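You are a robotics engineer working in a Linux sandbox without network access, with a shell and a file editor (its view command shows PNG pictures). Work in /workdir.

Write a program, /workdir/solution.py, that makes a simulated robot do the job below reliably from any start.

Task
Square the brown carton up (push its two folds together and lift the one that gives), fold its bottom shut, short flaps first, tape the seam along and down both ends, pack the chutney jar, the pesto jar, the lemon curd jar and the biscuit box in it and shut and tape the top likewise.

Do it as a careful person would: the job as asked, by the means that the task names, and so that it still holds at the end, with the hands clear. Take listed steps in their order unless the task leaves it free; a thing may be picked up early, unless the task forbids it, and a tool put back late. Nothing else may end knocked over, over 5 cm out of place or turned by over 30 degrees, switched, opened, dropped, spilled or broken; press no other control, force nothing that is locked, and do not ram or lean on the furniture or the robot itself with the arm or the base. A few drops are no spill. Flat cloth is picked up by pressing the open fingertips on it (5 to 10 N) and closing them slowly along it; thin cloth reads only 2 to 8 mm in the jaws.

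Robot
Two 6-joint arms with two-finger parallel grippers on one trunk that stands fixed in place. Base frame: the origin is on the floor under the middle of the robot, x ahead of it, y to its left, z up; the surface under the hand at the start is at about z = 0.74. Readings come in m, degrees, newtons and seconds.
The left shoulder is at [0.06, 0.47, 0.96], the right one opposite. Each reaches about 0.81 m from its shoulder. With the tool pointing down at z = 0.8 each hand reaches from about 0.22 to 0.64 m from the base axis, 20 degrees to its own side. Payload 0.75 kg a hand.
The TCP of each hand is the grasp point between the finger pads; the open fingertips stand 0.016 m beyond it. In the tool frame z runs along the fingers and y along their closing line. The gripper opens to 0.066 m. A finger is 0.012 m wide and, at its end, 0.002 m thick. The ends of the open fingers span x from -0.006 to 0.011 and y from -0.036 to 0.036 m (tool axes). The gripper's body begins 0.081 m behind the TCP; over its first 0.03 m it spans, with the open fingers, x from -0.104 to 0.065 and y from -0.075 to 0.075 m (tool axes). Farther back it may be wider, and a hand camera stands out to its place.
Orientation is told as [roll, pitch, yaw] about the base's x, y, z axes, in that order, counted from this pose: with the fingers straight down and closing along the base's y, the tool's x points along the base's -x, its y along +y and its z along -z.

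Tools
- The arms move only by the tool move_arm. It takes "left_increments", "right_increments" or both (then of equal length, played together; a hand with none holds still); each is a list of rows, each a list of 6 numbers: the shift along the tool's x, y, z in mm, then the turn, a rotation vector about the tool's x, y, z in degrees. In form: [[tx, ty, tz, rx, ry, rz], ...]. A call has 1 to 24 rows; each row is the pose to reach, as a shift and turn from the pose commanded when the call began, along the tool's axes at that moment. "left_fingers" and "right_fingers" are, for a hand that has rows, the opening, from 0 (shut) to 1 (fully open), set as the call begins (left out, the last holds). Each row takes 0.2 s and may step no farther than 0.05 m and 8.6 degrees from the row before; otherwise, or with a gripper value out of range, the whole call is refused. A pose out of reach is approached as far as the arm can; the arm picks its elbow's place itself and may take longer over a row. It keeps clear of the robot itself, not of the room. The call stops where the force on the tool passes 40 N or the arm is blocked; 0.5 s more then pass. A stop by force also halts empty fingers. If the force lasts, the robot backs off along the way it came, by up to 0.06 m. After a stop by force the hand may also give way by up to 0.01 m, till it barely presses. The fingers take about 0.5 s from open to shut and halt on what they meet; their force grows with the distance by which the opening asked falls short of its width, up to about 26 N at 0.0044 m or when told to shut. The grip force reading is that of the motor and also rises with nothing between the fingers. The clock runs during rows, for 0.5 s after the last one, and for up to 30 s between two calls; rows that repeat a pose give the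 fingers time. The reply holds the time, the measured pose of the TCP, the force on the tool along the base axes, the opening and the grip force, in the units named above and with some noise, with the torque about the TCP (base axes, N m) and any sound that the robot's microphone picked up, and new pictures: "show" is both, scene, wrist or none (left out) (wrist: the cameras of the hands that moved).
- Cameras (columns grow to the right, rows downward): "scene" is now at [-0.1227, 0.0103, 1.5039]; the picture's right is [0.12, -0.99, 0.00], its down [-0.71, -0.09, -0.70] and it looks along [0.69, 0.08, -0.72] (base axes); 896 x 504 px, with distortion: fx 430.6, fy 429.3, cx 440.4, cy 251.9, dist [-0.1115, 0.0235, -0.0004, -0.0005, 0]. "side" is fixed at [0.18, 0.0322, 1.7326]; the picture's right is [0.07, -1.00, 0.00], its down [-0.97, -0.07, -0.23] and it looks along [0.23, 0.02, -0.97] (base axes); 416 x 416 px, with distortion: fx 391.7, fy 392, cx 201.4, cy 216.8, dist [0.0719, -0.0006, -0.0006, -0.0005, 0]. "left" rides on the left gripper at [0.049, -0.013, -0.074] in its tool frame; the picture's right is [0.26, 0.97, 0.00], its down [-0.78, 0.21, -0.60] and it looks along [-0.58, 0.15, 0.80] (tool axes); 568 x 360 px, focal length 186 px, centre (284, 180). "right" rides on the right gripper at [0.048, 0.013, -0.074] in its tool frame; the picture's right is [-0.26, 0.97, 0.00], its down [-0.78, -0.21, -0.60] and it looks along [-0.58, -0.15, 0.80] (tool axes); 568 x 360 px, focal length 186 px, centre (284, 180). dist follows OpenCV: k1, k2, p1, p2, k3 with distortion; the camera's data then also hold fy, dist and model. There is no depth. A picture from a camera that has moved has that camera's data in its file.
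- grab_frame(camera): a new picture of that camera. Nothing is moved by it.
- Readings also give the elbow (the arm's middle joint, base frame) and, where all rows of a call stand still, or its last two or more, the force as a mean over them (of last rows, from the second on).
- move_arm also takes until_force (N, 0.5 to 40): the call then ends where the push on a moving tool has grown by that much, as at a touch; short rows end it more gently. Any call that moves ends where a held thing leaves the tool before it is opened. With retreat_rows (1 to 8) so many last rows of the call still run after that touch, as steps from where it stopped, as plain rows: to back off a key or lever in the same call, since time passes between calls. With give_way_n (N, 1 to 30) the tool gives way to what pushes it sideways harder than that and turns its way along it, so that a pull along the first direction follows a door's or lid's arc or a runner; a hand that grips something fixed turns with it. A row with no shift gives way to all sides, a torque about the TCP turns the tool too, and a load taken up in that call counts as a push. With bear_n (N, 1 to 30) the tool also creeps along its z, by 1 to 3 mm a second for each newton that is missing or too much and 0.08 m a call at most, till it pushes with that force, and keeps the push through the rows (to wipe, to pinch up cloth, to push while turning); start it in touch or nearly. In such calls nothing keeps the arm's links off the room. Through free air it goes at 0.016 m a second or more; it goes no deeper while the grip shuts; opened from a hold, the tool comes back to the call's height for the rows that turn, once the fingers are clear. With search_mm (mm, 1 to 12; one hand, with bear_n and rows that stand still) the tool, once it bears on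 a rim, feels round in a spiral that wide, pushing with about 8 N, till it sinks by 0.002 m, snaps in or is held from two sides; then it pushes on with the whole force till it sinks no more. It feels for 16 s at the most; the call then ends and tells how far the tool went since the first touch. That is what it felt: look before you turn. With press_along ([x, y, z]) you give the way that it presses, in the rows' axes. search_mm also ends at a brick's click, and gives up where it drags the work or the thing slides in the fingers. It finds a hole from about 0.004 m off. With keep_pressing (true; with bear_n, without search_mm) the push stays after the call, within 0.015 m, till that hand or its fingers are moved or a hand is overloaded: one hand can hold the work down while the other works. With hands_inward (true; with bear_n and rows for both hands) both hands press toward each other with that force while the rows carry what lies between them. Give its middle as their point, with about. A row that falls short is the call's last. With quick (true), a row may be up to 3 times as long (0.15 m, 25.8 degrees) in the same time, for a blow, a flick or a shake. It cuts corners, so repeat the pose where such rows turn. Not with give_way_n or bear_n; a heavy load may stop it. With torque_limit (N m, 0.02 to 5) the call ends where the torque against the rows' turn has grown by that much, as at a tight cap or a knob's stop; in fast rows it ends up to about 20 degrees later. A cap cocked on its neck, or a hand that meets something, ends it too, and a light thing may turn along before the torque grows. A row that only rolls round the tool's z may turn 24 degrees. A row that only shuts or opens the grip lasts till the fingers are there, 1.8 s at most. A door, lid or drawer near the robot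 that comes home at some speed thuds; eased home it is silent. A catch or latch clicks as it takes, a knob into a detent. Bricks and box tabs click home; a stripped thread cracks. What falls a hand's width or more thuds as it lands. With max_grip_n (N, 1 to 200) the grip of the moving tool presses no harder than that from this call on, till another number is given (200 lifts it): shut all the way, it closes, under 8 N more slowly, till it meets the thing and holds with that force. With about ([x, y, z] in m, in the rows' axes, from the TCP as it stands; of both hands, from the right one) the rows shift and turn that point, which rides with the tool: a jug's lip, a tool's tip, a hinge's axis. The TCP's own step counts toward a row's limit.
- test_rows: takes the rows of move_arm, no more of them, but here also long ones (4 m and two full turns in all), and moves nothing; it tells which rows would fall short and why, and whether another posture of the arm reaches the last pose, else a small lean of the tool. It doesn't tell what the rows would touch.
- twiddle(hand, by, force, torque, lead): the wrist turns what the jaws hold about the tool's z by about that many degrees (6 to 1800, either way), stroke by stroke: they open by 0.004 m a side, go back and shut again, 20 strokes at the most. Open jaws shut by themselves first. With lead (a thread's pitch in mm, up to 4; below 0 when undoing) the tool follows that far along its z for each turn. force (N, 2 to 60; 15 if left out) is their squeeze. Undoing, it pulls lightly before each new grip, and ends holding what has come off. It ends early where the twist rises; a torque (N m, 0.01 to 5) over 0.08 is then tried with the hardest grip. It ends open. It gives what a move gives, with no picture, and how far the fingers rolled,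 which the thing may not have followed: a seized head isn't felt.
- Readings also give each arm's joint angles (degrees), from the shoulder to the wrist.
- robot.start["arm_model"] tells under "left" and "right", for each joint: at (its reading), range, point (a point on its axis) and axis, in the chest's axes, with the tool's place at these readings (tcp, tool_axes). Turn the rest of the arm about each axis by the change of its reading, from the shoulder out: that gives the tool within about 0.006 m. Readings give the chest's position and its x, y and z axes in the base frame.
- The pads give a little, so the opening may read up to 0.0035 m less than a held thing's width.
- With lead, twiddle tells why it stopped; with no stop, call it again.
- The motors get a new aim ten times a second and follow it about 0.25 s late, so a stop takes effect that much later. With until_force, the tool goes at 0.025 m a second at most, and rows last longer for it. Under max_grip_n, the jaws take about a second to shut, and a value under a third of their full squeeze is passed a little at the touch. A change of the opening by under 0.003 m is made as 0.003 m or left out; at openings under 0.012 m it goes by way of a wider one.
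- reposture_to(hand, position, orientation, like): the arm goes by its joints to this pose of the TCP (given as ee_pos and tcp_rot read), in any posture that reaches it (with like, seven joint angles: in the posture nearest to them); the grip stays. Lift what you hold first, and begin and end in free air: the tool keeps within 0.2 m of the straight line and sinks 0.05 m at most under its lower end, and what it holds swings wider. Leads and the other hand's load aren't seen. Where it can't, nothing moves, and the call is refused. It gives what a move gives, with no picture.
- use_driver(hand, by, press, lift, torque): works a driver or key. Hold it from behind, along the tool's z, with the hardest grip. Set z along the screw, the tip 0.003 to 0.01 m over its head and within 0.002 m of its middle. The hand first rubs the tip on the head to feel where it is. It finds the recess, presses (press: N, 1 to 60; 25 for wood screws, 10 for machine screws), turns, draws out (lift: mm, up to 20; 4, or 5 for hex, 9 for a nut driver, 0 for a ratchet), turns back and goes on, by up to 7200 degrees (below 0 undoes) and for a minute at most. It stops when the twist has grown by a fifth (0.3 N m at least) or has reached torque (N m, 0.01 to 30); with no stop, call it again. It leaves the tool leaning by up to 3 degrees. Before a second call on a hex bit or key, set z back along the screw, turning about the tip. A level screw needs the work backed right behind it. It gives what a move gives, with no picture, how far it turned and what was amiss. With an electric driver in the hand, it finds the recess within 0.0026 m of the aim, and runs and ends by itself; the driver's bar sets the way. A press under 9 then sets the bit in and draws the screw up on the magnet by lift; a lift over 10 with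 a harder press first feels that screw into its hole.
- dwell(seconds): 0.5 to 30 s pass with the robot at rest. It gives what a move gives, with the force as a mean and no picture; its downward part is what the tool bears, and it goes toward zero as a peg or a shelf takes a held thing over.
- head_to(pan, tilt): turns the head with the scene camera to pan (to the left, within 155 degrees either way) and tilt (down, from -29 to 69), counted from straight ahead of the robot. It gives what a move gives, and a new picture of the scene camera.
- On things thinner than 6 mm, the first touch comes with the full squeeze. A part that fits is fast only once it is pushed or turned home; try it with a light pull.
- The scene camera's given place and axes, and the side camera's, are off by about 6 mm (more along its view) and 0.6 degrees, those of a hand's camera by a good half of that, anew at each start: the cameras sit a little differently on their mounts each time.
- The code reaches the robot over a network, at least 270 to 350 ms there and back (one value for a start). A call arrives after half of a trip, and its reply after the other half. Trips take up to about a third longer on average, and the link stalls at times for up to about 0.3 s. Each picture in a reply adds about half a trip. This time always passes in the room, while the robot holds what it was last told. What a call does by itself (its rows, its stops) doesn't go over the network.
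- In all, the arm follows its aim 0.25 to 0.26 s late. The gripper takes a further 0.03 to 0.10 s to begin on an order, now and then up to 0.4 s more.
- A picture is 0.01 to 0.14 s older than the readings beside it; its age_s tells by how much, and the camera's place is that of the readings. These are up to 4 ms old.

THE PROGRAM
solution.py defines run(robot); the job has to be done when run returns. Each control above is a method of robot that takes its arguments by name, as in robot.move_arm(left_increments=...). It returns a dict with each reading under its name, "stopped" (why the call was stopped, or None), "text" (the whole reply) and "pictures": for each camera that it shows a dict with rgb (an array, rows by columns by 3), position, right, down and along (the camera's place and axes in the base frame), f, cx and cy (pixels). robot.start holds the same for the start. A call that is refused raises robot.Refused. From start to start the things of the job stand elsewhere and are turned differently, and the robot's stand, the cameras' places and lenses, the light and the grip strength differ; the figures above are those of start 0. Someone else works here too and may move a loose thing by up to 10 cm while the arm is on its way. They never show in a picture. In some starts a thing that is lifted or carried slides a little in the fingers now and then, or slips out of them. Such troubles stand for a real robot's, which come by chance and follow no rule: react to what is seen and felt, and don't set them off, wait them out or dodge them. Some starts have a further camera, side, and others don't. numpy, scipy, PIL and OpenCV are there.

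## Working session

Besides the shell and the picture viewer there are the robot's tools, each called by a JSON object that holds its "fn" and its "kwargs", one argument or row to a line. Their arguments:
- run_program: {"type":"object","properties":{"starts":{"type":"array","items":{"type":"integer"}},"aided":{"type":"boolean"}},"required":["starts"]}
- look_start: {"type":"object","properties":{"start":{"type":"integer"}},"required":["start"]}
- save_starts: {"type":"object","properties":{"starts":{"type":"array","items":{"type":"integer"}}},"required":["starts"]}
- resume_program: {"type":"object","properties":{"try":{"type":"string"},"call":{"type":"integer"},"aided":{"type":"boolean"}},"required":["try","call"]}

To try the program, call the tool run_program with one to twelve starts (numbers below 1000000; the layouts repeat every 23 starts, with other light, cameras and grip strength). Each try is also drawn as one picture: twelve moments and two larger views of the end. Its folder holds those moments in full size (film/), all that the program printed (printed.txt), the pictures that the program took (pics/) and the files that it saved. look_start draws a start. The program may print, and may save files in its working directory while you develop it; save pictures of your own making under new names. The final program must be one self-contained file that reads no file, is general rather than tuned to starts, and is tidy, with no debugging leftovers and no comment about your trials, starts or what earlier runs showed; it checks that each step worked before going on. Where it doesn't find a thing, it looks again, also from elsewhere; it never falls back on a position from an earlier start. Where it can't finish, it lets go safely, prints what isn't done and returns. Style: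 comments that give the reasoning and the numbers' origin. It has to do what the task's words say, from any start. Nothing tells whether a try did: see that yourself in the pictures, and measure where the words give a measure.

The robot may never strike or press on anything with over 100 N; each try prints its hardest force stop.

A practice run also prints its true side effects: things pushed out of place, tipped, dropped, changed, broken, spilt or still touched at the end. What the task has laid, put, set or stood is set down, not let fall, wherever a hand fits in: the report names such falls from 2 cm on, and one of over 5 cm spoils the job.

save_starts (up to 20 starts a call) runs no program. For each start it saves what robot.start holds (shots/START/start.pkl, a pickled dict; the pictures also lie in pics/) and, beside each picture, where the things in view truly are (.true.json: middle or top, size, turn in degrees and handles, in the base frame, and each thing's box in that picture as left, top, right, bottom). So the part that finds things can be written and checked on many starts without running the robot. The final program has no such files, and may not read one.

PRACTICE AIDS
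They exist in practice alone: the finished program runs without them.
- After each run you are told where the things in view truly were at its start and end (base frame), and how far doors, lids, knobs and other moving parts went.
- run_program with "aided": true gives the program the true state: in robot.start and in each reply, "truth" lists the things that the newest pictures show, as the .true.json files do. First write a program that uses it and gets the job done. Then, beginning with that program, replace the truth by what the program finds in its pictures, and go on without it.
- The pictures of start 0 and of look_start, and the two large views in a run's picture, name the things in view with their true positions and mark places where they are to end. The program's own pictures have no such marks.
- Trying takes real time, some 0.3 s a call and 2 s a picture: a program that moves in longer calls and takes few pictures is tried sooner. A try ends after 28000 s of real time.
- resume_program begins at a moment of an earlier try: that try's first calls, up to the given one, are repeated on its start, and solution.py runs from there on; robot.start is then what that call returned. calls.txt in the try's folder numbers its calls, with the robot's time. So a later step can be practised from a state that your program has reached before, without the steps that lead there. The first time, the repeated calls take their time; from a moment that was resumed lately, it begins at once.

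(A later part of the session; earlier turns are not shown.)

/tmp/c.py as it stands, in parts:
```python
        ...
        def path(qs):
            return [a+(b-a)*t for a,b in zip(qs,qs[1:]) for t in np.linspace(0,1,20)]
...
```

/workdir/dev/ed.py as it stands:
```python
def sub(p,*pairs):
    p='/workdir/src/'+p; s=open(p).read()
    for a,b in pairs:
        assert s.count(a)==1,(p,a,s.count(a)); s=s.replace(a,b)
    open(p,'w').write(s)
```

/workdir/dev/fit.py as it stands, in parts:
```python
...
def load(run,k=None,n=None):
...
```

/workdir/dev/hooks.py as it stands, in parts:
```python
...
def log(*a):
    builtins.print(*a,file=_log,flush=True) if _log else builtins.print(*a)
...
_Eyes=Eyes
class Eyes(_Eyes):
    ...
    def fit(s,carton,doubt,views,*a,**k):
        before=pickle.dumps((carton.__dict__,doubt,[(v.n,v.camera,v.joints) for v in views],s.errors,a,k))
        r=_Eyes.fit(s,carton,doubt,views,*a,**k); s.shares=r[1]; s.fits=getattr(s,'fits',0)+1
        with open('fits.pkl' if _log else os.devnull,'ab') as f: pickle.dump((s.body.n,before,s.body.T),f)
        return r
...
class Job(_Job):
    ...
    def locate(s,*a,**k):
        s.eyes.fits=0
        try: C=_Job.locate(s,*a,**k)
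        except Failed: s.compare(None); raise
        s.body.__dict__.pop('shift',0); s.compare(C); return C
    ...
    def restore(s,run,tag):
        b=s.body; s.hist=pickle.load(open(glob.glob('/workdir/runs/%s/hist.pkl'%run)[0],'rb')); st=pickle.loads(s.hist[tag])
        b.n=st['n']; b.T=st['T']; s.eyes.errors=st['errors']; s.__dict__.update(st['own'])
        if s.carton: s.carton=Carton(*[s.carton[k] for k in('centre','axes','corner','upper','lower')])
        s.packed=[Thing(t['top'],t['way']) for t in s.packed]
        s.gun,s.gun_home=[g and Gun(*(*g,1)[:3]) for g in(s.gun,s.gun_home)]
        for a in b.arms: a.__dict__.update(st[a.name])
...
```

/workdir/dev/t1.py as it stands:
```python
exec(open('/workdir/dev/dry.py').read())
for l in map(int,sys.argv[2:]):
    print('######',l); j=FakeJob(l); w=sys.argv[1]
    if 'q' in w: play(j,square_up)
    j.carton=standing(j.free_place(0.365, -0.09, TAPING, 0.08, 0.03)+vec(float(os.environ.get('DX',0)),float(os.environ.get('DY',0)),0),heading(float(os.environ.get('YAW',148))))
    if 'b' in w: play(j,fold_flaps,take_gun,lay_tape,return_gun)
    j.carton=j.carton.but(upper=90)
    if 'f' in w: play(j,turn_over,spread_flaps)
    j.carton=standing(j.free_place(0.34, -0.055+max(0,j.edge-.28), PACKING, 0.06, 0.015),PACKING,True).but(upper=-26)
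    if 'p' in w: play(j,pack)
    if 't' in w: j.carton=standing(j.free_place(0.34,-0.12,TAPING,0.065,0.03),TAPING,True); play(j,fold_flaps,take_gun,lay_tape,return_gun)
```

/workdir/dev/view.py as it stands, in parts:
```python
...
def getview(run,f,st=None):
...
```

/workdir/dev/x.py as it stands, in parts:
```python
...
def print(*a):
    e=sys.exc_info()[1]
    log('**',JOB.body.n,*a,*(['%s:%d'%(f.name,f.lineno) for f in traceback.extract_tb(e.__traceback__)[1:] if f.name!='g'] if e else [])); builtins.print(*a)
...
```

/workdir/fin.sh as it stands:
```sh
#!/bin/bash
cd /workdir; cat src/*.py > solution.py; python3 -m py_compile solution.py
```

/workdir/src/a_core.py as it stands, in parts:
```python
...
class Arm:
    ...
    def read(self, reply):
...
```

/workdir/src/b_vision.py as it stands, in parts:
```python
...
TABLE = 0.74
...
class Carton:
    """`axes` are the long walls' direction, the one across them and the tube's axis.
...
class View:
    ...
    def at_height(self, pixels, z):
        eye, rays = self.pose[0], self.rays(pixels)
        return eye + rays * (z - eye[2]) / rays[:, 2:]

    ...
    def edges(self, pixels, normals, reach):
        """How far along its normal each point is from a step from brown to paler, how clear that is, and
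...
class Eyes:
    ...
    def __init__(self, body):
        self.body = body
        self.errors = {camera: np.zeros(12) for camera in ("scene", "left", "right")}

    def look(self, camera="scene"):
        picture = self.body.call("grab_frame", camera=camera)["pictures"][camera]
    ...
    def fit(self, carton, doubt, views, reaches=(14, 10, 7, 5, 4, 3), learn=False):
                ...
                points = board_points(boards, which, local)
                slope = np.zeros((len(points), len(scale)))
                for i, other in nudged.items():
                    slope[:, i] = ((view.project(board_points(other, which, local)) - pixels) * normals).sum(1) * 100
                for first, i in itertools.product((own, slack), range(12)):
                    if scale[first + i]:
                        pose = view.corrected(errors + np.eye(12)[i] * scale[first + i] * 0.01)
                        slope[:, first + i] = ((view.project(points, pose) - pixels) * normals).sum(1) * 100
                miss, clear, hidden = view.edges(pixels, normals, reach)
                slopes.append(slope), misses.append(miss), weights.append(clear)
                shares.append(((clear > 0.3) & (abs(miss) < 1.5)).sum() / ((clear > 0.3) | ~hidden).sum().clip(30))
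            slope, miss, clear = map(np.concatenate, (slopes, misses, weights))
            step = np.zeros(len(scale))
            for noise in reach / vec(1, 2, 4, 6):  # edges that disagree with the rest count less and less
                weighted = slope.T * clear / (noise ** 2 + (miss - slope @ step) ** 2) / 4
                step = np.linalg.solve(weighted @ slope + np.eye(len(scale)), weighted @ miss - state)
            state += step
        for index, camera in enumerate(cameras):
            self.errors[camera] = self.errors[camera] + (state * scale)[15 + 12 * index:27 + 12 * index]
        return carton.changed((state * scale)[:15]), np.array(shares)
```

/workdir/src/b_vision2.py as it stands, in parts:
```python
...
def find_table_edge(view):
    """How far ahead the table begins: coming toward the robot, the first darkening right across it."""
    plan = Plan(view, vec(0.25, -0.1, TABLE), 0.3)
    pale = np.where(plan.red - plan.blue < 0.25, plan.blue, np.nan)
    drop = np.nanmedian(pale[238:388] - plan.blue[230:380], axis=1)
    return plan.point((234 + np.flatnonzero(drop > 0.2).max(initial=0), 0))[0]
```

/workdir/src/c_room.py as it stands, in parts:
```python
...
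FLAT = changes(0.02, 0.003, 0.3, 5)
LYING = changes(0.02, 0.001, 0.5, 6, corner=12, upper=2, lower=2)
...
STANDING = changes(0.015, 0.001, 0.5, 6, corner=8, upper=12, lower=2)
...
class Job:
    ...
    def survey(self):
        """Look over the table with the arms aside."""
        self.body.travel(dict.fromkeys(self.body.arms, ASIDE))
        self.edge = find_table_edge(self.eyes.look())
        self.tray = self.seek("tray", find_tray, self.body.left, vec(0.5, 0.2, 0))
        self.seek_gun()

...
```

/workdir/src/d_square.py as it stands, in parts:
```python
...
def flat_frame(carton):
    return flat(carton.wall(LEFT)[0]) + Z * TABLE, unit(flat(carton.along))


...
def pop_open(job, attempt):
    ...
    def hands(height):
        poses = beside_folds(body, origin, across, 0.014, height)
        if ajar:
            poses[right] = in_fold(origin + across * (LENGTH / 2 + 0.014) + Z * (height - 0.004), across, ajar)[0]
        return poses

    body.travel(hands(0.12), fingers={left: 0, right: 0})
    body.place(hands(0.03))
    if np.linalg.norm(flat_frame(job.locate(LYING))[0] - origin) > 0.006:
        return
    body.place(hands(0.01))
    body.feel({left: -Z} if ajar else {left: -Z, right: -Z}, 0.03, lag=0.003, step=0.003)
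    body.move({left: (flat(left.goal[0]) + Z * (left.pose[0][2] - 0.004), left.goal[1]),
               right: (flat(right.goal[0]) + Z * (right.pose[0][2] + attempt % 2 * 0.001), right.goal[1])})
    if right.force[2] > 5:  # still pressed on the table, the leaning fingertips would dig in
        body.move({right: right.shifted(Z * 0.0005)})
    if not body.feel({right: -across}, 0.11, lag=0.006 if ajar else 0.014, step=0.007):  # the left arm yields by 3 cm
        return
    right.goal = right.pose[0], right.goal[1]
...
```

```bash
cd /workdir && python3 - <<'E'
exec(open('/workdir/dev/ed.py').read())
sub('b_vision.py',
('''        self.errors = {camera: np.zeros(12) for camera in ("scene", "left", "right")}
''','''        self.errors = {camera: np.zeros(12) for camera in ("scene", "left", "right")}
        self.edge = 0.0  # x of the table's near edge, once that is known
'''),
('''                miss, clear, hidden = view.edges(pixels, normals, reach)
''','''                miss, clear, hidden = view.edges(pixels, normals, reach)
                if len(pixels) and not view.arm:  # off the table, brown things on a shelf would pass for the outline
                    off = view.at_height(pixels + normals * np.maximum(miss, 0)[:, None], TABLE)[:, 0] < self.edge
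                    clear, hidden = clear * ~off, hidden | off
'''))
sub('c_room.py',('self.edge = find_table_edge(','self.edge = self.eyes.edge = find_table_edge('))
sub('d_square.py',
('''    if np.linalg.norm(flat_frame(job.locate(LYING))[0] - origin) > 0.006:
        return
''','''    moved = flat_frame(job.locate(LYING if ajar else FLAT))[0] - origin
    if abs(moved @ across) > 0.006 or np.linalg.norm(moved) > 0.02:  # the folds are 100 mm long
        return
'''))
E
sed -i "s/s.__dict__.update(st\['own'\])/s.__dict__.update(st['own']); s.eyes.edge=s.edge or 0/" dev/hooks.py
cat > dev/u18.py <<'E'
WATCH=('pop_open',)
LAST=None
E
./mk.sh dev/x.py dev/u18.py
cat > /tmp/b.py <<'E'
exec(open('/workdir/dev/view.py').read())
import time; t0=time.time()
runs=[os.path.basename(os.path.dirname(f)) for f in sorted(glob.glob('/workdir/runs/1[2-5][0-9]_start*/hist.pkl'))][::-1]
seen=set()
for run in runs:
    if time.time()-t0>70: break
    h=pickle.load(open('/workdir/runs/%s/hist.pkl'%run,'rb'))
    if 'square_up' not in h or run[4:] in seen or not open('/workdir/runs/%s/log.txt'%run).read().startswith('== get_ready'): continue
    seen.add(run[4:]); o=run
    for tag,doubts in (('square_up',(FLAT,LYING)),('lift_tube',(LYING,)),('fold_flaps',(STANDING,))):
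        if tag not in h: continue
        st=pickle.loads(h[tag]); c0=Carton(*[st['own']['carton'][k] for k in('centre','axes','corner','upper','lower')])
        try: v=getview(run,st['n']+(1 if tag=='square_up' else -1),st)
        except Exception as e: continue
        if v.arm: continue
        eyes=_Eyes(None); eyes.errors=st['errors']
        for doubt in doubts:
            r=[]
            for e in (0,st['own']['edge']):
                eyes.edge=e; r.append(eyes.fit(c0,doubt,[v]))
            (a,sa),(b,sb)=r; d=(b.centre-a.centre)*1000
            o+=' | %s d(%.0f %.0f) c%.0f>%.0f sh%.0f>%.0f'%(tag[:2],d[0],d[1],a.corner,b.corner,sa[0]*100,sb[0]*100)
    print(o,flush=True)
E
python3 /tmp/b.py
```

```text
153_start282 | sq d(2 -0) c2>2 sh88>100 | sq d(3 -0) c2>1 sh88>99
144_start262 | sq d(-0 -0) c2>2 sh92>99 | sq d(-0 -0) c2>2 sh92>99 | li d(0 0) c28>28 sh86>97 | fo d(-0 0) c83>83 sh91>96
144_start258 | sq d(0 0) c2>2 sh99>99 | sq d(0 0) c2>2 sh99>99 | li d(0 0) c31>31 sh99>99 | fo d(0 0) c82>82 sh90>90
142_start277 | sq d(0 0) c2>2 sh99>99 | sq d(0 0) c2>2 sh98>98 | li d(0 0) c27>27 sh96>96 | fo d(-0 0) c83>83 sh96>96
142_start274 | sq d(0 -0) c2>2 sh94>100 | sq d(0 0) c2>2 sh97>100 | li d(0 0) c28>28 sh99>99 | fo d(-0 0) c83>83 sh97>96
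142_start267 | sq d(0 -0) c2>2 sh94>100 | sq d(0 -0) c2>2 sh95>100 | li d(0 0) c29>29 sh100>100 | fo d(-0 0) c82>82 sh93>94
142_start251 | sq d(-0 0) c2>2 sh99>99 | sq d(-0 -0) c2>2 sh99>100 | li d(0 0) c31>31 sh97>97 | fo d(-0 0) c82>82 sh97>97
142_start242 | sq d(0 0) c2>2 sh100>100 | sq d(0 0) c2>2 sh100>100 | li d(0 0) c30>30 sh99>99 | fo d(-0 0) c83>83 sh94>95
142_start230 | sq d(0 0) c2>2 sh99>99 | sq d(0 0) c2>2 sh99>99 | li d(0 0) c32>32 sh97>97 | fo d(0 0) c81>81 sh97>97
139_start243 | sq d(0 -0) c2>2 sh95>100 | sq d(-0 0) c2>2 sh96>100 | li d(0 0) c27>27 sh97>97
135_start78 | sq d(-0 -0) c2>2 sh93>99 | sq d(-0 -0) c2>2 sh93>99 | li d(0 0) c28>28 sh90>100 | fo d(-0 0) c82>82 sh88>92
135_start31 | sq d(0 -0) c2>2 sh100>100 | sq d(-0 0) c2>2 sh100>100 | li d(0 0) c29>29 sh100>100 | fo d(-0 0) c83>83 sh96>96
135_start166 | sq d(0 0) c2>2 sh100>100 | sq d(0 0) c2>2 sh100>100 | li d(0 0) c31>31 sh98>98 | fo d(0 0) c82>82 sh85>85
135_start165 | sq d(0 -0) c2>2 sh98>100 | sq d(0 0) c2>2 sh98>100 | li d(0 0) c30>30 sh97>97 | fo d(-0 0) c83>83 sh96>96
135_start164 | sq d(-0 -0) c2>2 sh99>99 | sq d(0 0) c2>2 sh99>99 | li d(0 0) c28>28 sh99>99 | fo d(-0 0) c82>82 sh88>89
135_start163 | sq d(-0 0) c2>2 sh100>100 | sq d(-0 -0) c2>2 sh100>100 | li d(0 0) c31>31 sh98>98 | fo d(-0 0) c83>83 sh90>90
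135_start162 | sq d(-0 0) c2>2 sh100>100 | sq d(0 0) c2>2 sh100>100 | li d(0 0) c31>31 sh99>99 | fo d(-0 0) c84>84 sh98>98
135_start161 | sq d(0 0) c2>2 sh100>100 | sq d(0 0) c2>2 sh99>99 | li d(0 0) c32>32 sh94>94 | fo d(0 0) c83>83 sh94>94
135_start160 | sq d(0 -0) c2>2 sh95>100 | sq d(1 -0) c2>2 sh94>100 | li d(0 0) c30>30 sh99>99 | fo d(-0 0) c82>82 sh96>97
135_start157 | sq d(0 -0) c2>2 sh95>100 | sq d(0 -0) c2>2 sh94>100 | li d(0 0) c28>28 sh97>97 | fo d(-0 0) c84>83 sh97>97
135_start154 | sq d(1 -0) c2>2 sh90>100 | sq d(1 -0) c2>2 sh89>100 | li d(-0 -0) c31>31 sh100>100 | fo d(-0 0) c82>82 sh91>95
135_start135 | sq d(0 -0) c2>2 sh96>100 | sq d(0 0) c2>2 sh97>100 | li d(0 0) c29>29 sh100>100 | fo d(-0 0) c83>83 sh97>98
131_start57 | sq d(0 0) c2>2 sh99>99 | sq d(0 0) c2>2 sh99>99 | li d(0 0) c28>28 sh99>99 | fo d(0 0) c85>85 sh83>83
131_start138 | sq d(0 0) c2>2 sh100>100 | sq d(0 0) c2>2 sh99>99 | li d(0 0) c30>30 sh100>100 | fo d(0 0) c84>84 sh93>93
131_start129 | sq d(0 -0) c2>2 sh90>100 | sq d(1 -0) c2>2 sh94>100 | li d(0 0) c29>29 sh100>100 | fo d(-0 0) c85>85 sh96>96
131_start122 | sq d(1 -0) c2>2 sh89>100 | sq d(2 -0) c2>2 sh88>100 | li d(0 0) c29>29 sh92>99 | fo d(-0 0) c85>84 sh91>95
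127_start156 | sq d(-0 0) c2>2 sh98>99 | sq d(0 0) c2>2 sh99>99 | li d(0 -0) c29>29 sh98>98 | fo d(-0 0) c81>81 sh88>91
127_start136 | sq d(0 -0) c2>2 sh93>100 | sq d(1 -0) c2>2 sh95>100 | li d(0 0) c33>33 sh98>98 | fo d(-0 0) c83>83 sh96>96
127_start124 | sq d(-0 -0) c2>2 sh94>99 | sq d(-0 -0) c2>2 sh95>99 | li d(0 0) c29>29 sh90>100 | fo d(-0 -0) c82>82 sh91>95
127_start119 | sq d(0 -0) c2>2 sh94>100 | sq d(0 -0) c2>2 sh94>100 | li d(0 0) c34>34 sh97>97 | fo d(-0 0) c83>83 sh95>95
124_start134 | sq d(0 0) c2>2 sh99>99 | sq d(0 0) c2>2 sh99>99 | li d(0 0) c29>29 sh97>97 | fo d(-0 0) c82>82 sh96>96
124_start133 | sq d(0 0) c2>2 sh99>99 | sq d(0 0) c2>2 sh99>99 | li d(-0 -0) c28>28 sh98>98 | fo d(0 -0) c81>81 sh92>95
124_start132 | sq d(0 -0) c2>2 sh97>98 | sq d(0 0) c2>2 sh98>99 | li d(0 0) c28>28 sh98>98 | fo d(-0 0) c82>82 sh93>94
124_start130 | sq d(-0 -0) c2>2 sh91>99 | sq d(-0 -0) c2>2 sh91>99 | li d(0 0) c33>33 sh97>97 | fo d(-0 0) c82>82 sh88>94
124_start128 | sq d(0 0) c2>2 sh100>100 | sq d(0 0) c2>2 sh100>100 | li d(0 0) c30>30 sh100>100 | fo d(-0 0) c82>81 sh98>98
124_start127 | sq d(0 0) c2>2 sh99>99 | sq d(0 0) c2>2 sh99>99 | li d(0 0) c28>28 sh99>99 | fo d(-0 0) c83>83 sh95>95
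124_start123 | sq d(0 0) c2>2 sh100>100 | sq d(0 0) c2>2 sh100>100 | li d(0 0) c29>29 sh98>98 | fo d(-0 0) c82>82 sh96>96
124_start118 | sq d(-0 0) c2>2 sh99>99 | sq d(-0 -0) c2>2 sh99>99 | li d(0 0) c28>28 sh99>99 | fo d(-0 0) c82>82 sh83>83
124_start115 | sq d(0 -0) c2>2 sh100>100 | sq d(-0 0) c2>2 sh100>100 | li d(0 0) c31>31 sh85>85 | fo d(0 0) c81>81 sh97>97
123_start62 | sq d(1 -0) c2>2 sh91>100 | sq d(2 -0) c2>2 sh90>100 | li d(0 0) c32>32 sh98>98 | fo d(-0 0) c82>82 sh92>96
123_start52 | sq d(-0 -0) c2>2 sh94>100 | sq d(-0 -0) c2>2 sh94>100 | li d(0 0) c28>28 sh100>100 | fo d(0 -0) c83>83 sh92>96
123_start5 | sq d(0 0) c2>2 sh100>100 | sq d(0 0) c2>2 sh99>99 | li d(0 0) c31>31 sh99>99 | fo d(0 0) c83>83 sh91>91
123_start48 | sq d(0 0) c2>2 sh100>100 | sq d(0 0) c2>2 sh100>100 | li d(0 0) c28>28 sh99>99 | fo d(-0 0) c83>83 sh94>94
123_start47 | sq d(0 0) c2>2 sh100>100 | sq d(0 0) c2>2 sh100>100 | li d(0 0) c28>28 sh100>100 | fo d(-0 0) c83>83 sh97>96
123_start22 | sq d(0 -0) c2>2 sh93>100 | sq d(1 -0) c2>2 sh94>100 | li d(0 0) c29>29 sh94>94 | fo d(-0 0) c82>82 sh97>97
123_start10 | sq d(-0 -0) c2>2 sh93>99 | sq d(-0 -0) c2>2 sh94>99 | li d(0 0) c29>29 sh88>99 | fo d(-0 0) c82>82 sh86>91
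122_start85 | sq d(1 -0) c2>2 sh86>100 | sq d(1 -0) c2>2 sh91>100 | li d(0 0) c28>28 sh98>98 | fo d(-0 0) c82>82 sh91>95
122_start84 | sq d(1 -0) c2>2 sh85>100 | sq d(2 -0) c2>2 sh86>100 | li d(0 0) c30>30 sh99>99 | fo d(0 -0) c82>82 sh79>83
122_start77 | sq d(0 -0) c2>2 sh96>100 | sq d(0 0) c2>2 sh97>100 | li d(0 0) c29>29 sh99>99 | fo d(-0 0) c83>83 sh96>95
122_start76 | sq d(-0 -0) c2>2 sh89>99 | sq d(-0 -0) c2>2 sh90>99 | li d(0 0) c27>27 sh94>99 | fo d(-0 0) c82>82 sh93>95
122_start73 | sq d(0 -0) c2>2 sh98>100 | sq d(-0 0) c2>2 sh99>100 | li d(0 0) c32>32 sh96>96 | fo d(-0 0) c83>83 sh96>96
122_start71 | sq d(0 -0) c2>2 sh95>100 | sq d(-0 0) c2>2 sh96>100 | li d(0 0) c31>31 sh98>98 | fo d(-0 0) c83>83 sh93>93
```

```bash
cd /workdir
./fin.sh && cp solution.py old/solution_154.py && rm -rf old/src_154 && cp -r src old/src_154 && diff old/solution_152.py solution.py; timeout 60 python3 dev/t1.py qb 6 2>&1 | grep -E "####|==|FAILED|Error" | head; cmp solution.py old/solution_154.py && echo clean
```

```text
660a661
>         self.edge = 0.0  # x of the table's near edge, once that is known
695a697,699
>                 if len(pixels) and not view.arm:  # off the table, brown things on a shelf would pass for the outline
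>                     off = view.at_height(pixels + normals * np.maximum(miss, 0)[:, None], TABLE)[:, 0] < self.edge
>                     clear, hidden = clear * ~off, hidden | off
970c974
<         self.edge = find_table_edge(self.eyes.look())
---
>         self.edge = self.eyes.edge = find_table_edge(self.eyes.look())
1244c1248,1249
<     if np.linalg.norm(flat_frame(job.locate(LYING))[0] - origin) > 0.006:
---
>     moved = flat_frame(job.locate(LYING if ajar else FLAT))[0] - origin
>     if abs(moved @ across) > 0.006 or np.linalg.norm(moved) > 0.02:  # the folds are 100 mm long
###### 6
== square_up done t 142
== fold_flaps done t 289
== take_gun done t 314
== lay_tape done t 421
== return_gun done t 454
clean
```

{"fn": "run_program", "kwargs": {
  "starts": [282,290,291,292,293,294,295,296,297,298,299,300],
  "aided": false
}}

```text
start 282: the program ran to its end; ended at 1319 s after 701 calls; force stops 0; side effects: none; picture: runs/154_start282/film.png
truly, at the start (base frame, m): chutney jar middle [0.434, 0.15, 0.778], turned -102.0 degrees; brown carton inside top [0.447, -0.081, 0.818], turned -82.0 degrees; pesto jar middle [0.514, 0.145, 0.778], turned -93.0 degrees; lemon curd jar middle [0.594, 0.14, 0.778], turned -84.0 degrees; biscuit box middle [0.674, 0.135, 0.774], turned -94.0 degrees; brown carton left bottom flap middle [0.404, -0.062, 0.748], turned to 0.0 degrees (shut 90.0, open 0.0); brown carton front bottom flap middle [0.403, -0.088, 0.742], turned to 0.0 degrees (shut 90.0, open 0.0); brown carton left wall middle [0.488, -0.05, 0.748], turned to 2.0 degrees (shut 90.0, open 0.0); brown carton back bottom flap middle [0.425, -0.236, 0.751], turned to 0.0 degrees (shut 90.0, open 0.0); brown carton back wall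 middle [0.513, -0.223, 0.751], turned to 178.0 degrees (shut 90.0, open 0.0); brown carton left top flap middle [0.572, -0.037, 0.748], turned to 0.0 degrees (shut 90.0, open 0.0); brown carton front top flap middle [0.579, -0.062, 0.742], turned to 0.0 degrees (shut 90.0, open 0.0); pantry tray middle [0.562, 0.142, 0.746], turned -94.0 degrees; brown carton back top flap middle [0.601, -0.21, 0.751], turned to 0.0 degrees (shut 90.0, open 0.0)
truly, at the end (base frame, m): brown carton middle [0.4, -0.05, 0.792], turned -32.0 degrees; chutney jar middle [0.421, -0.135, 0.782], turned -147.0 degrees; pesto jar middle [0.356, -0.16, 0.78], turned 165.0 degrees; lemon curd jar middle [0.292, -0.119, 0.782], turned 171.0 degrees; biscuit box middle [0.362, -0.08, 0.777], turned -120.0 degrees; brown carton back top flap middle [0.344, -0.152, 0.843], turned to 90.2 degrees (shut 90.0, open 0.0); brown carton right top flap middle [0.415, -0.152, 0.839], turned to 90.0 degrees (shut 90.0, open 0.0); brown carton back wall middle [0.324, -0.184, 0.792], turned to 92.5 degrees (shut 90.0, open 0.0); brown carton left top flap middle [0.309, -0.082, 0.839], turned to 90.0 degrees (shut 90.0, open 0.0); brown carton front top flap middle [0.38, -0.083, 0.843], turned to 90.3 degrees (shut 90.0, open 0.0); brown carton right wall middle [0.449, -0.171, 0.792], turned to 87.5 degrees (shut 90.0, open 0.0); brown carton left wall middle [0.276, -0.063, 0.792], turned to 87.5 degrees (shut 90.0, open 0.0); brown carton back bottom flap middle [0.344, -0.152, 0.742], turned to 90.0 degrees (shut 90.0, open 0.0); brown carton left bottom flap middle [0.309, -0.082, 0.745], turned to 89.7 degrees (shut 90.0, open 0.0); brown carton front bottom flap middle [0.38, -0.083, 0.742],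 turned to 90.0 degrees (shut 90.0, open 0.0)
truly, parts that move: brown carton left bottom flap turns from 90 (shut) to 0 (open) degrees: 0 at the start, -0.9 to 97.5 on the way, 89.7 at the end; brown carton front bottom flap turns from 90 (shut) to 0 (open) degrees: 0 at the start, -54.9 to 90.3 on the way, 90 at the end; brown carton left wall turns from 90 (shut) to 0 (open) degrees: 2 at the start, 2 to 135 on the way, 87.5 at the end; brown carton back bottom flap turns from 90 (shut) to 0 (open) degrees: 0 at the start, -14.9 to 90.3 on the way, 90 at the end; brown carton back wall turns from 90 (shut) to 0 (open) degrees: 178 at the start, 45 to 178 on the way, 92.5 at the end; brown carton left top flap turns from 90 (shut) to 0 (open) degrees: 0 at the start, -31.3 to 107.5 on the way, 90 at the end; brown carton front top flap turns from 90 (shut) to 0 (open) degrees: 0 at the start, -45.5 to 90.3 on the way, 90.3 at the end; brown carton back top flap turns from 90 (shut) to 0 (open) degrees: 0 at the start, -46.4 to 90.3 on the way, 90.2 at the end
The carton is packed, shut and taped.

start 290: the program ran to its end; ended at 1381 s after 744 calls; force stops 0; side effects: none; picture: runs/154_start290/film.png
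truly, at the start (base frame, m): brown carton middle [0.448, -0.103, 0.742], turned -62.0 degrees; chutney jar middle [0.353, 0.166, 0.778], turned -107.0 degrees; brown carton inside top [0.409, -0.124, 0.818], turned -62.0 degrees; pesto jar middle [0.432, 0.153, 0.778], turned -98.0 degrees; lemon curd jar middle [0.511, 0.14, 0.778], turned -89.0 degrees; biscuit box middle [0.59, 0.127, 0.774], turned -99.0 degrees; brown carton left bottom flap middle [0.362, -0.121, 0.748], turned to 0.0 degrees (shut 90.0, open 0.0); brown carton front bottom flap middle [0.37, -0.145, 0.742], turned to 0.0 degrees (shut 90.0, open 0.0); brown carton back bottom flap middle [0.441, -0.277, 0.751], turned to 0.0 degrees (shut 90.0, open 0.0); brown carton left wall middle [0.436, -0.081, 0.748], turned to 2.0 degrees (shut 90.0, open 0.0); brown carton back wall middle [0.519, -0.235, 0.751], turned to 178.0 degrees (shut 90.0, open 0.0); pantry tray middle [0.479, 0.145, 0.746], turned -99.0 degrees; brown carton left top flap middle [0.511, -0.04, 0.748], turned to 0.0 degrees (shut 90.0, open 0.0); brown carton front top flap middle [0.527, -0.061, 0.742], turned to 0.0 degrees (shut 90.0, open 0.0); brown carton back top flap middle [0.598, -0.193, 0.751], turned to 0.0 degrees (shut 90.0, open 0.0); yellow napkin middle [0.471, 0.499, 0.742], its own corners [[0.65, 0.323, 0.74], [0.65, 0.677, 0.74], [0.29, 0.673, 0.74], [0.29, 0.324, 0.74]], 100% lying open
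truly, at the end (base frame, m): brown carton middle [0.37, -0.051, 0.792], turned -33.0 degrees; chutney jar middle [0.39, -0.134, 0.782], turned -143.0 degrees; brown carton inside top [0.328, -0.115, 0.748], turned -33.0 degrees; pesto jar middle [0.326, -0.158, 0.781], turned 166.0 degrees; lemon curd jar middle [0.265, -0.117, 0.782], turned 170.0 degrees; biscuit box middle [0.334, -0.084, 0.777], turned -121.0 degrees; brown carton back top flap middle [0.313, -0.151, 0.843], turned to 90.2 degrees (shut 90.0, open 0.0); brown carton right top flap middle [0.384, -0.153, 0.839], turned to 90.0 degrees (shut 90.0, open 0.0); brown carton back wall middle [0.292, -0.183, 0.792], turned to 92.6 degrees (shut 90.0, open 0.0); brown carton left top flap middle [0.278, -0.081, 0.839], turned to 90.0 degrees (shut 90.0, open 0.0); brown carton front top flap middle [0.349, -0.083, 0.843], turned to 90.3 degrees (shut 90.0, open 0.0); brown carton right wall middle [0.417, -0.172, 0.792], turned to 87.4 degrees (shut 90.0, open 0.0); brown carton left wall middle [0.245, -0.062, 0.792], turned to 87.4 degrees (shut 90.0, open 0.0); brown carton back bottom flap middle [0.313, -0.151, 0.742], turned to 90.0 degrees (shut 90.0, open 0.0); brown carton left bottom flap middle [0.278, -0.081, 0.745], turned to 89.7 degrees (shut 90.0, open 0.0); brown carton front bottom flap middle [0.349, -0.083, 0.742], turned to 90.0 degrees (shut 90.0, open 0.0)
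truly, parts that move: brown carton left bottom flap turns from 90 (shut) to 0 (open) degrees: 0 at the start, -0.8 to 96.1 on the way, 89.7 at the end; brown carton front bottom flap turns from 90 (shut) to 0 (open) degrees: 0 at the start, -54.7 to 90.3 on the way, 90 at the end; brown carton back bottom flap turns from 90 (shut) to 0 (open) degrees: 0 at the start, -14 to 90.3 on the way, 90 at the end; brown carton left wall turns from 90 (shut) to 0 (open) degrees: 2 at the start, 2 to 135 on the way, 87.4 at the end; brown carton back wall turns from 90 (shut) to 0 (open) degrees: 178 at the start, 45 to 178 on the way, 92.6 at the end; brown carton left top flap turns from 90 (shut) to 0 (open) degrees: 0 at the start, -30.9 to 105 on the way, 90 at the end; brown carton front top flap turns from 90 (shut) to 0 (open) degrees: 0 at the start, -48.3 to 90.3 on the way, 90.3 at the end; brown carton back top flap turns from 90 (shut) to 0 (open) degrees: 0 at the start, -49.4 to 90.3 on the way, 90.2 at the end
The carton is packed, shut and taped.

start 291: the program ran to its end; ended at 1328 s after 688 calls; force stops 0; side effects: none; picture: runs/154_start291/film.png
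truly, at the start (base frame, m): brown carton middle [0.475, -0.123, 0.742], turned -113.0 degrees; chutney jar middle [0.418, 0.16, 0.778], turned -97.0 degrees; brown carton inside top [0.434, -0.105, 0.818], turned -113.0 degrees; pesto jar middle [0.498, 0.161, 0.778], turned -88.0 degrees; lemon curd jar middle [0.578, 0.162, 0.778], turned -79.0 degrees; biscuit box middle [0.658, 0.164, 0.774], turned -89.0 degrees; brown carton back bottom flap middle [0.335, -0.227, 0.751], turned to 0.0 degrees (shut 90.0, open 0.0); brown carton back wall middle [0.417, -0.261, 0.751], turned to 178.0 degrees (shut 90.0, open 0.0); brown carton front bottom flap middle [0.393, -0.088, 0.742], turned to 0.0 degrees (shut 90.0, open 0.0); brown carton left bottom flap middle [0.407, -0.067, 0.748], turned to 0.0 degrees (shut 90.0, open 0.0); brown carton left wall middle [0.485, -0.1, 0.748], turned to 2.0 degrees (shut 90.0, open 0.0); brown carton back top flap middle [0.499, -0.295, 0.751], turned to 0.0 degrees (shut 90.0, open 0.0); brown carton front top flap middle [0.557, -0.157, 0.742], turned to 0.0 degrees (shut 90.0, open 0.0); brown carton left top flap middle [0.563, -0.132, 0.748], turned to 0.0 degrees (shut 90.0, open 0.0); red tape gun middle [0.473, -0.488, 0.769], turned -2.0 degrees; yellow napkin middle [0.521, 0.549, 0.742], its own corners [[0.7, 0.373, 0.74], [0.701, 0.726, 0.74], [0.34, 0.723, 0.74], [0.34, 0.374, 0.74]], 100% lying open
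truly, at the end (base frame, m): brown carton middle [0.399, -0.06, 0.792], turned -34.0 degrees; chutney jar middle [0.417, -0.144, 0.782], turned -135.0 degrees; brown carton inside top [0.356, -0.124, 0.748], turned -34.0 degrees; pesto jar middle [0.354, -0.163, 0.78], turned 169.0 degrees; lemon curd jar middle [0.293, -0.119, 0.782], turned 176.0 degrees; biscuit box middle [0.358, -0.085, 0.777], turned -122.0 degrees; brown carton back top flap middle [0.34, -0.159, 0.843], turned to 90.2 degrees (shut 90.0, open 0.0); brown carton right top flap middle [0.411, -0.162, 0.839], turned to 90.0 degrees (shut 90.0, open 0.0); brown carton back wall middle [0.319, -0.191, 0.792], turned to 92.5 degrees (shut 90.0, open 0.0); brown carton left top flap middle [0.307, -0.089, 0.839], turned to 90.0 degrees (shut 90.0, open 0.0); brown carton front top flap middle [0.378, -0.092, 0.843], turned to 90.3 degrees (shut 90.0, open 0.0); brown carton left wall middle [0.274, -0.069, 0.792], turned to 87.5 degrees (shut 90.0, open 0.0); brown carton back bottom flap middle [0.34, -0.159, 0.742], turned to 90.0 degrees (shut 90.0, open 0.0); brown carton left bottom flap middle [0.307, -0.089, 0.745], turned to 89.7 degrees (shut 90.0, open 0.0); brown carton front bottom flap middle [0.378, -0.092, 0.742], turned to 90.0 degrees (shut 90.0, open 0.0); red tape gun middle [0.476, -0.49, 0.769], turned -1.0 degrees
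truly, parts that move: brown carton back bottom flap turns from 90 (shut) to 0 (open) degrees: 0 at the start, -14.1 to 90.3 on the way, 90 at the end; brown carton back wall turns from 90 (shut) to 0 (open) degrees: 178 at the start, 45 to 178 on the way, 92.5 at the end; brown carton front bottom flap turns from 90 (shut) to 0 (open) degrees: 0 at the start, -55 to 90.3 on the way, 90 at the end; brown carton left bottom flap turns from 90 (shut) to 0 (open) degrees: 0 at the start, -1.1 to 97.7 on the way, 89.7 at the end; brown carton left wall turns from 90 (shut) to 0 (open) degrees: 2 at the start, 2 to 135 on the way, 87.5 at the end; brown carton back top flap turns from 90 (shut) to 0 (open) degrees: 0 at the start, -45.8 to 90.3 on the way, 90.2 at the end; brown carton front top flap turns from 90 (shut) to 0 (open) degrees: 0 at the start, -46 to 90.3 on the way, 90.3 at the end; brown carton left top flap turns from 90 (shut) to 0 (open) degrees: 0 at the start, -30.5 to 107.7 on the way, 90 at the end
The carton is packed, shut and taped.

start 292: the program ran to its end; ended at 1282 s after 715 calls; force stops 0; side effects: none; picture: runs/154_start292/film.png
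truly, at the start (base frame, m): chutney jar middle [0.663, 0.129, 0.778], turned 78.0 degrees; brown carton inside top [0.489, -0.097, 0.818], turned -125.0 degrees; pesto jar middle [0.583, 0.135, 0.778], turned 87.0 degrees; lemon curd jar middle [0.503, 0.141, 0.778], turned 96.0 degrees; biscuit box middle [0.423, 0.148, 0.774], turned 86.0 degrees; brown carton back bottom flap middle [0.367, -0.194, 0.751], turned to 0.0 degrees (shut 90.0, open 0.0); brown carton front bottom flap middle [0.453, -0.071, 0.742], turned to 0.0 degrees (shut 90.0, open 0.0); brown carton back wall middle [0.44, -0.245, 0.751], turned to 178.0 degrees (shut 90.0, open 0.0); brown carton left bottom flap middle [0.471, -0.053, 0.748], turned to 0.0 degrees (shut 90.0, open 0.0); yellow napkin middle [0.521, 0.499, 0.742], its own corners [[0.7, 0.323, 0.74], [0.701, 0.676, 0.74], [0.34, 0.673, 0.74], [0.34, 0.324, 0.74]], 100% lying open; brown carton left wall middle [0.54, -0.102, 0.748], turned to 2.0 degrees (shut 90.0, open 0.0); brown carton back top flap middle [0.513, -0.296, 0.751], turned to 0.0 degrees (shut 90.0, open 0.0)
truly, at the end (base frame, m): brown carton middle [0.402, -0.052, 0.792], turned -32.0 degrees; chutney jar middle [0.297, -0.116, 0.782], turned -23.0 degrees; brown carton inside top [0.361, -0.117, 0.748], turned -32.0 degrees; pesto jar middle [0.356, -0.161, 0.78], turned -18.0 degrees; lemon curd jar middle [0.423, -0.137, 0.782], turned 54.0 degrees; biscuit box middle [0.368, -0.08, 0.777], turned 59.0 degrees; brown carton back top flap middle [0.345, -0.153, 0.843], turned to 90.2 degrees (shut 90.0, open 0.0); brown carton right top flap middle [0.416, -0.154, 0.839], turned to 89.9 degrees (shut 90.0, open 0.0); brown carton back wall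 middle [0.325, -0.186, 0.792], turned to 92.5 degrees (shut 90.0, open 0.0); brown carton left top flap middle [0.31, -0.084, 0.839], turned to 89.9 degrees (shut 90.0, open 0.0); brown carton front top flap middle [0.381, -0.085, 0.843], turned to 90.3 degrees (shut 90.0, open 0.0); brown carton left wall middle [0.277, -0.065, 0.792], turned to 87.5 degrees (shut 90.0, open 0.0); brown carton back bottom flap middle [0.345, -0.153, 0.742], turned to 90.0 degrees (shut 90.0, open 0.0); brown carton left bottom flap middle [0.31, -0.084, 0.745], turned to 89.7 degrees (shut 90.0, open 0.0); brown carton front bottom flap middle [0.381, -0.085, 0.742], turned to 90.0 degrees (shut 90.0, open 0.0); red tape gun middle [0.495, -0.468, 0.769], turned 12.0 degrees
truly, parts that move: brown carton back bottom flap turns from 90 (shut) to 0 (open) degrees: 0 at the start, -14.7 to 90.3 on the way, 90 at the end; brown carton front bottom flap turns from 90 (shut) to 0 (open) degrees: 0 at the start, -56.1 to 90.3 on the way, 90 at the end; brown carton back wall turns from 90 (shut) to 0 (open) degrees: 178 at the start, 45 to 178 on the way, 92.5 at the end; brown carton left bottom flap turns from 90 (shut) to 0 (open) degrees: 0 at the start, -0.3 to 96.6 on the way, 89.7 at the end; brown carton left wall turns from 90 (shut) to 0 (open) degrees: 2 at the start, 2 to 135 on the way, 87.5 at the end; brown carton back top flap turns from 90 (shut) to 0 (open) degrees: 0 at the start, -46.1 to 90.3 on the way, 90.2 at the end; brown carton front top flap turns from 90 (shut) to 0 (open) degrees: 0 at the start, -45.6 to 90.3 on the way, 90.3 at the end; brown carton left top flap turns from 90 (shut) to 0 (open) degrees: 0 at the start, -30.7 to 103.9 on the way, 89.9 at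 the end
The carton is packed, shut and taped.

start 293: the program ran to its end; ended at 1343 s after 732 calls; force stops 0; side effects: none; picture: runs/154_start293/film.png
truly, at the start (base frame, m): brown carton middle [0.408, -0.085, 0.742], turned -83.0 degrees; chutney jar middle [0.359, 0.187, 0.778], turned -115.0 degrees; brown carton inside top [0.364, -0.091, 0.818], turned -83.0 degrees; pesto jar middle [0.435, 0.164, 0.778], turned -106.0 degrees; lemon curd jar middle [0.512, 0.14, 0.778], turned -97.0 degrees; biscuit box middle [0.588, 0.117, 0.774], turned -107.0 degrees; brown carton left bottom flap middle [0.32, -0.071, 0.748], turned to 0.0 degrees (shut 90.0, open 0.0); brown carton front bottom flap middle [0.32, -0.097, 0.742], turned to 0.0 degrees (shut 90.0, open 0.0); pantry tray middle [0.481, 0.15, 0.746], turned -107.0 degrees; brown carton left wall middle [0.405, -0.061, 0.748], turned to 2.0 degrees (shut 90.0, open 0.0); brown carton back bottom flap middle [0.339, -0.246, 0.751], turned to 0.0 degrees (shut 90.0, open 0.0); brown carton back wall middle [0.427, -0.234, 0.751], turned to 178.0 degrees (shut 90.0, open 0.0); brown carton left top flap middle [0.489, -0.05, 0.748], turned to 0.0 degrees (shut 90.0, open 0.0); brown carton front top flap middle [0.496, -0.074, 0.742], turned to 0.0 degrees (shut 90.0, open 0.0); brown carton back top flap middle [0.515, -0.223, 0.751], turned to 0.0 degrees (shut 90.0, open 0.0); yellow napkin middle [0.471, 0.499, 0.742], its own corners [[0.65, 0.323, 0.74], [0.65, 0.677, 0.74], [0.29, 0.673, 0.74], [0.29, 0.324, 0.74]], 100% lying open
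truly, at the end (base frame, m): brown carton middle [0.375, -0.053, 0.792], turned -32.0 degrees; chutney jar middle [0.398, -0.137, 0.782], turned -150.0 degrees; brown carton inside top [0.334, -0.118, 0.748], turned -32.0 degrees; pesto jar middle [0.333, -0.158, 0.78], turned 155.0 degrees; lemon curd jar middle [0.272, -0.115, 0.782], turned 160.0 degrees; biscuit box middle [0.338, -0.08, 0.776], turned -120.0 degrees; brown carton back top flap middle [0.319, -0.154, 0.843], turned to 90.2 degrees (shut 90.0, open 0.0); brown carton right top flap middle [0.39, -0.155, 0.839], turned to 90.0 degrees (shut 90.0, open 0.0); brown carton back wall middle [0.299, -0.186, 0.792], turned to 92.5 degrees (shut 90.0, open 0.0); brown carton left top flap middle [0.284, -0.084, 0.839], turned to 90.0 degrees (shut 90.0, open 0.0); brown carton front top flap middle [0.355, -0.085, 0.843], turned to 90.3 degrees (shut 90.0, open 0.0); brown carton left wall middle [0.25, -0.066, 0.792], turned to 87.5 degrees (shut 90.0, open 0.0); brown carton back bottom flap middle [0.319, -0.154, 0.742], turned to 90.0 degrees (shut 90.0, open 0.0); brown carton left bottom flap middle [0.284, -0.084, 0.745], turned to 89.7 degrees (shut 90.0, open 0.0); brown carton front bottom flap middle [0.355, -0.085, 0.742], turned to 90.0 degrees (shut 90.0, open 0.0); pantry tray middle [0.481, 0.15, 0.746], turned -107.0 degrees
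truly, parts that move: brown carton left bottom flap turns from 90 (shut) to 0 (open) degrees: 0 at the start, -1.2 to 96.3 on the way, 89.7 at the end; brown carton front bottom flap turns from 90 (shut) to 0 (open) degrees: 0 at the start, -55.5 to 90.3 on the way, 90 at the end; brown carton left wall turns from 90 (shut) to 0 (open) degrees: 2 at the start, 2 to 135 on the way, 87.5 at the end; brown carton back bottom flap turns from 90 (shut) to 0 (open) degrees: 0 at the start, -15 to 90.3 on the way, 90 at the end; brown carton back wall turns from 90 (shut) to 0 (open) degrees: 178 at the start, 45 to 178 on the way, 92.5 at the end; brown carton left top flap turns from 90 (shut) to 0 (open) degrees: 0 at the start, -27.9 to 106.2 on the way, 90 at the end; brown carton front top flap turns from 90 (shut) to 0 (open) degrees: 0 at the start, -50 to 90.3 on the way, 90.3 at the end; brown carton back top flap turns from 90 (shut) to 0 (open) degrees: 0 at the start, -50.2 to 90.3 on the way, 90.2 at the end
The carton is packed, shut and taped.

start 294: the program ran to its end; ended at 1366 s after 738 calls; force stops 0; side effects: none; picture: runs/154_start294/film.png
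truly, at the start (base frame, m): chutney jar middle [0.614, 0.076, 0.778], turned 57.0 degrees; brown carton inside top [0.513, -0.213, 0.818], turned -134.0 degrees; pesto jar middle [0.542, 0.11, 0.778], turned 66.0 degrees; lemon curd jar middle [0.469, 0.143, 0.778], turned 75.0 degrees; biscuit box middle [0.396, 0.177, 0.774], turned 65.0 degrees; brown carton back bottom flap middle [0.377, -0.289, 0.751], turned to 0.0 degrees (shut 90.0, open 0.0); brown carton front bottom flap middle [0.481, -0.182, 0.742], turned to 0.0 degrees (shut 90.0, open 0.0); brown carton right bottom flap middle [0.362, -0.31, 0.744], turned to -0.0 degrees (shut 90.0, open 0.0); brown carton left bottom flap middle [0.502, -0.167, 0.748], turned to 0.0 degrees (shut 90.0, open 0.0); pantry tray middle [0.498, 0.13, 0.746], turned 65.0 degrees; brown carton back wall middle [0.44, -0.351, 0.751], turned to 178.0 degrees (shut 90.0, open 0.0); brown carton left wall middle [0.562, -0.226, 0.748], turned to 2.0 degrees (shut 90.0, open 0.0); brown carton back top flap middle [0.504, -0.413, 0.751], turned to 0.0 degrees (shut 90.0, open 0.0); brown carton left top flap middle [0.623, -0.285, 0.748], turned to 0.0 degrees (shut 90.0, open 0.0); brown carton front top flap middle [0.609, -0.306, 0.742], turned to 0.0 degrees (shut 90.0, open 0.0)
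truly, at the end (base frame, m): brown carton middle [0.4, -0.05, 0.792], turned -32.0 degrees; chutney jar middle [0.296, -0.113, 0.782], turned -39.0 degrees; pesto jar middle [0.359, -0.155, 0.781], turned -33.0 degrees; lemon curd jar middle [0.421, -0.135, 0.782], turned 35.0 degrees; biscuit box middle [0.363, -0.078, 0.776], turned 59.0 degrees; brown carton back top flap middle [0.344, -0.151, 0.843], turned to 90.2 degrees (shut 90.0, open 0.0); brown carton right top flap middle [0.415, -0.152, 0.839], turned to 90.0 degrees (shut 90.0, open 0.0); brown carton back wall middle [0.323, -0.183, 0.792], turned to 92.6 degrees (shut 90.0, open 0.0); brown carton left top flap middle [0.309, -0.081, 0.839], turned to 90.0 degrees (shut 90.0, open 0.0); brown carton front top flap middle [0.379, -0.082, 0.843], turned to 90.3 degrees (shut 90.0, open 0.0); brown carton right wall middle [0.448, -0.171, 0.792], turned to 87.4 degrees (shut 90.0, open 0.0); brown carton left wall middle [0.275, -0.062, 0.792], turned to 87.4 degrees (shut 90.0, open 0.0); brown carton back bottom flap middle [0.344, -0.151, 0.742], turned to 90.0 degrees (shut 90.0, open 0.0); brown carton left bottom flap middle [0.309, -0.081, 0.745], turned to 89.7 degrees (shut 90.0, open 0.0); brown carton front bottom flap middle [0.379, -0.082, 0.742], turned to 90.0 degrees (shut 90.0, open 0.0); pantry tray middle [0.498, 0.13, 0.746], turned 65.0 degrees
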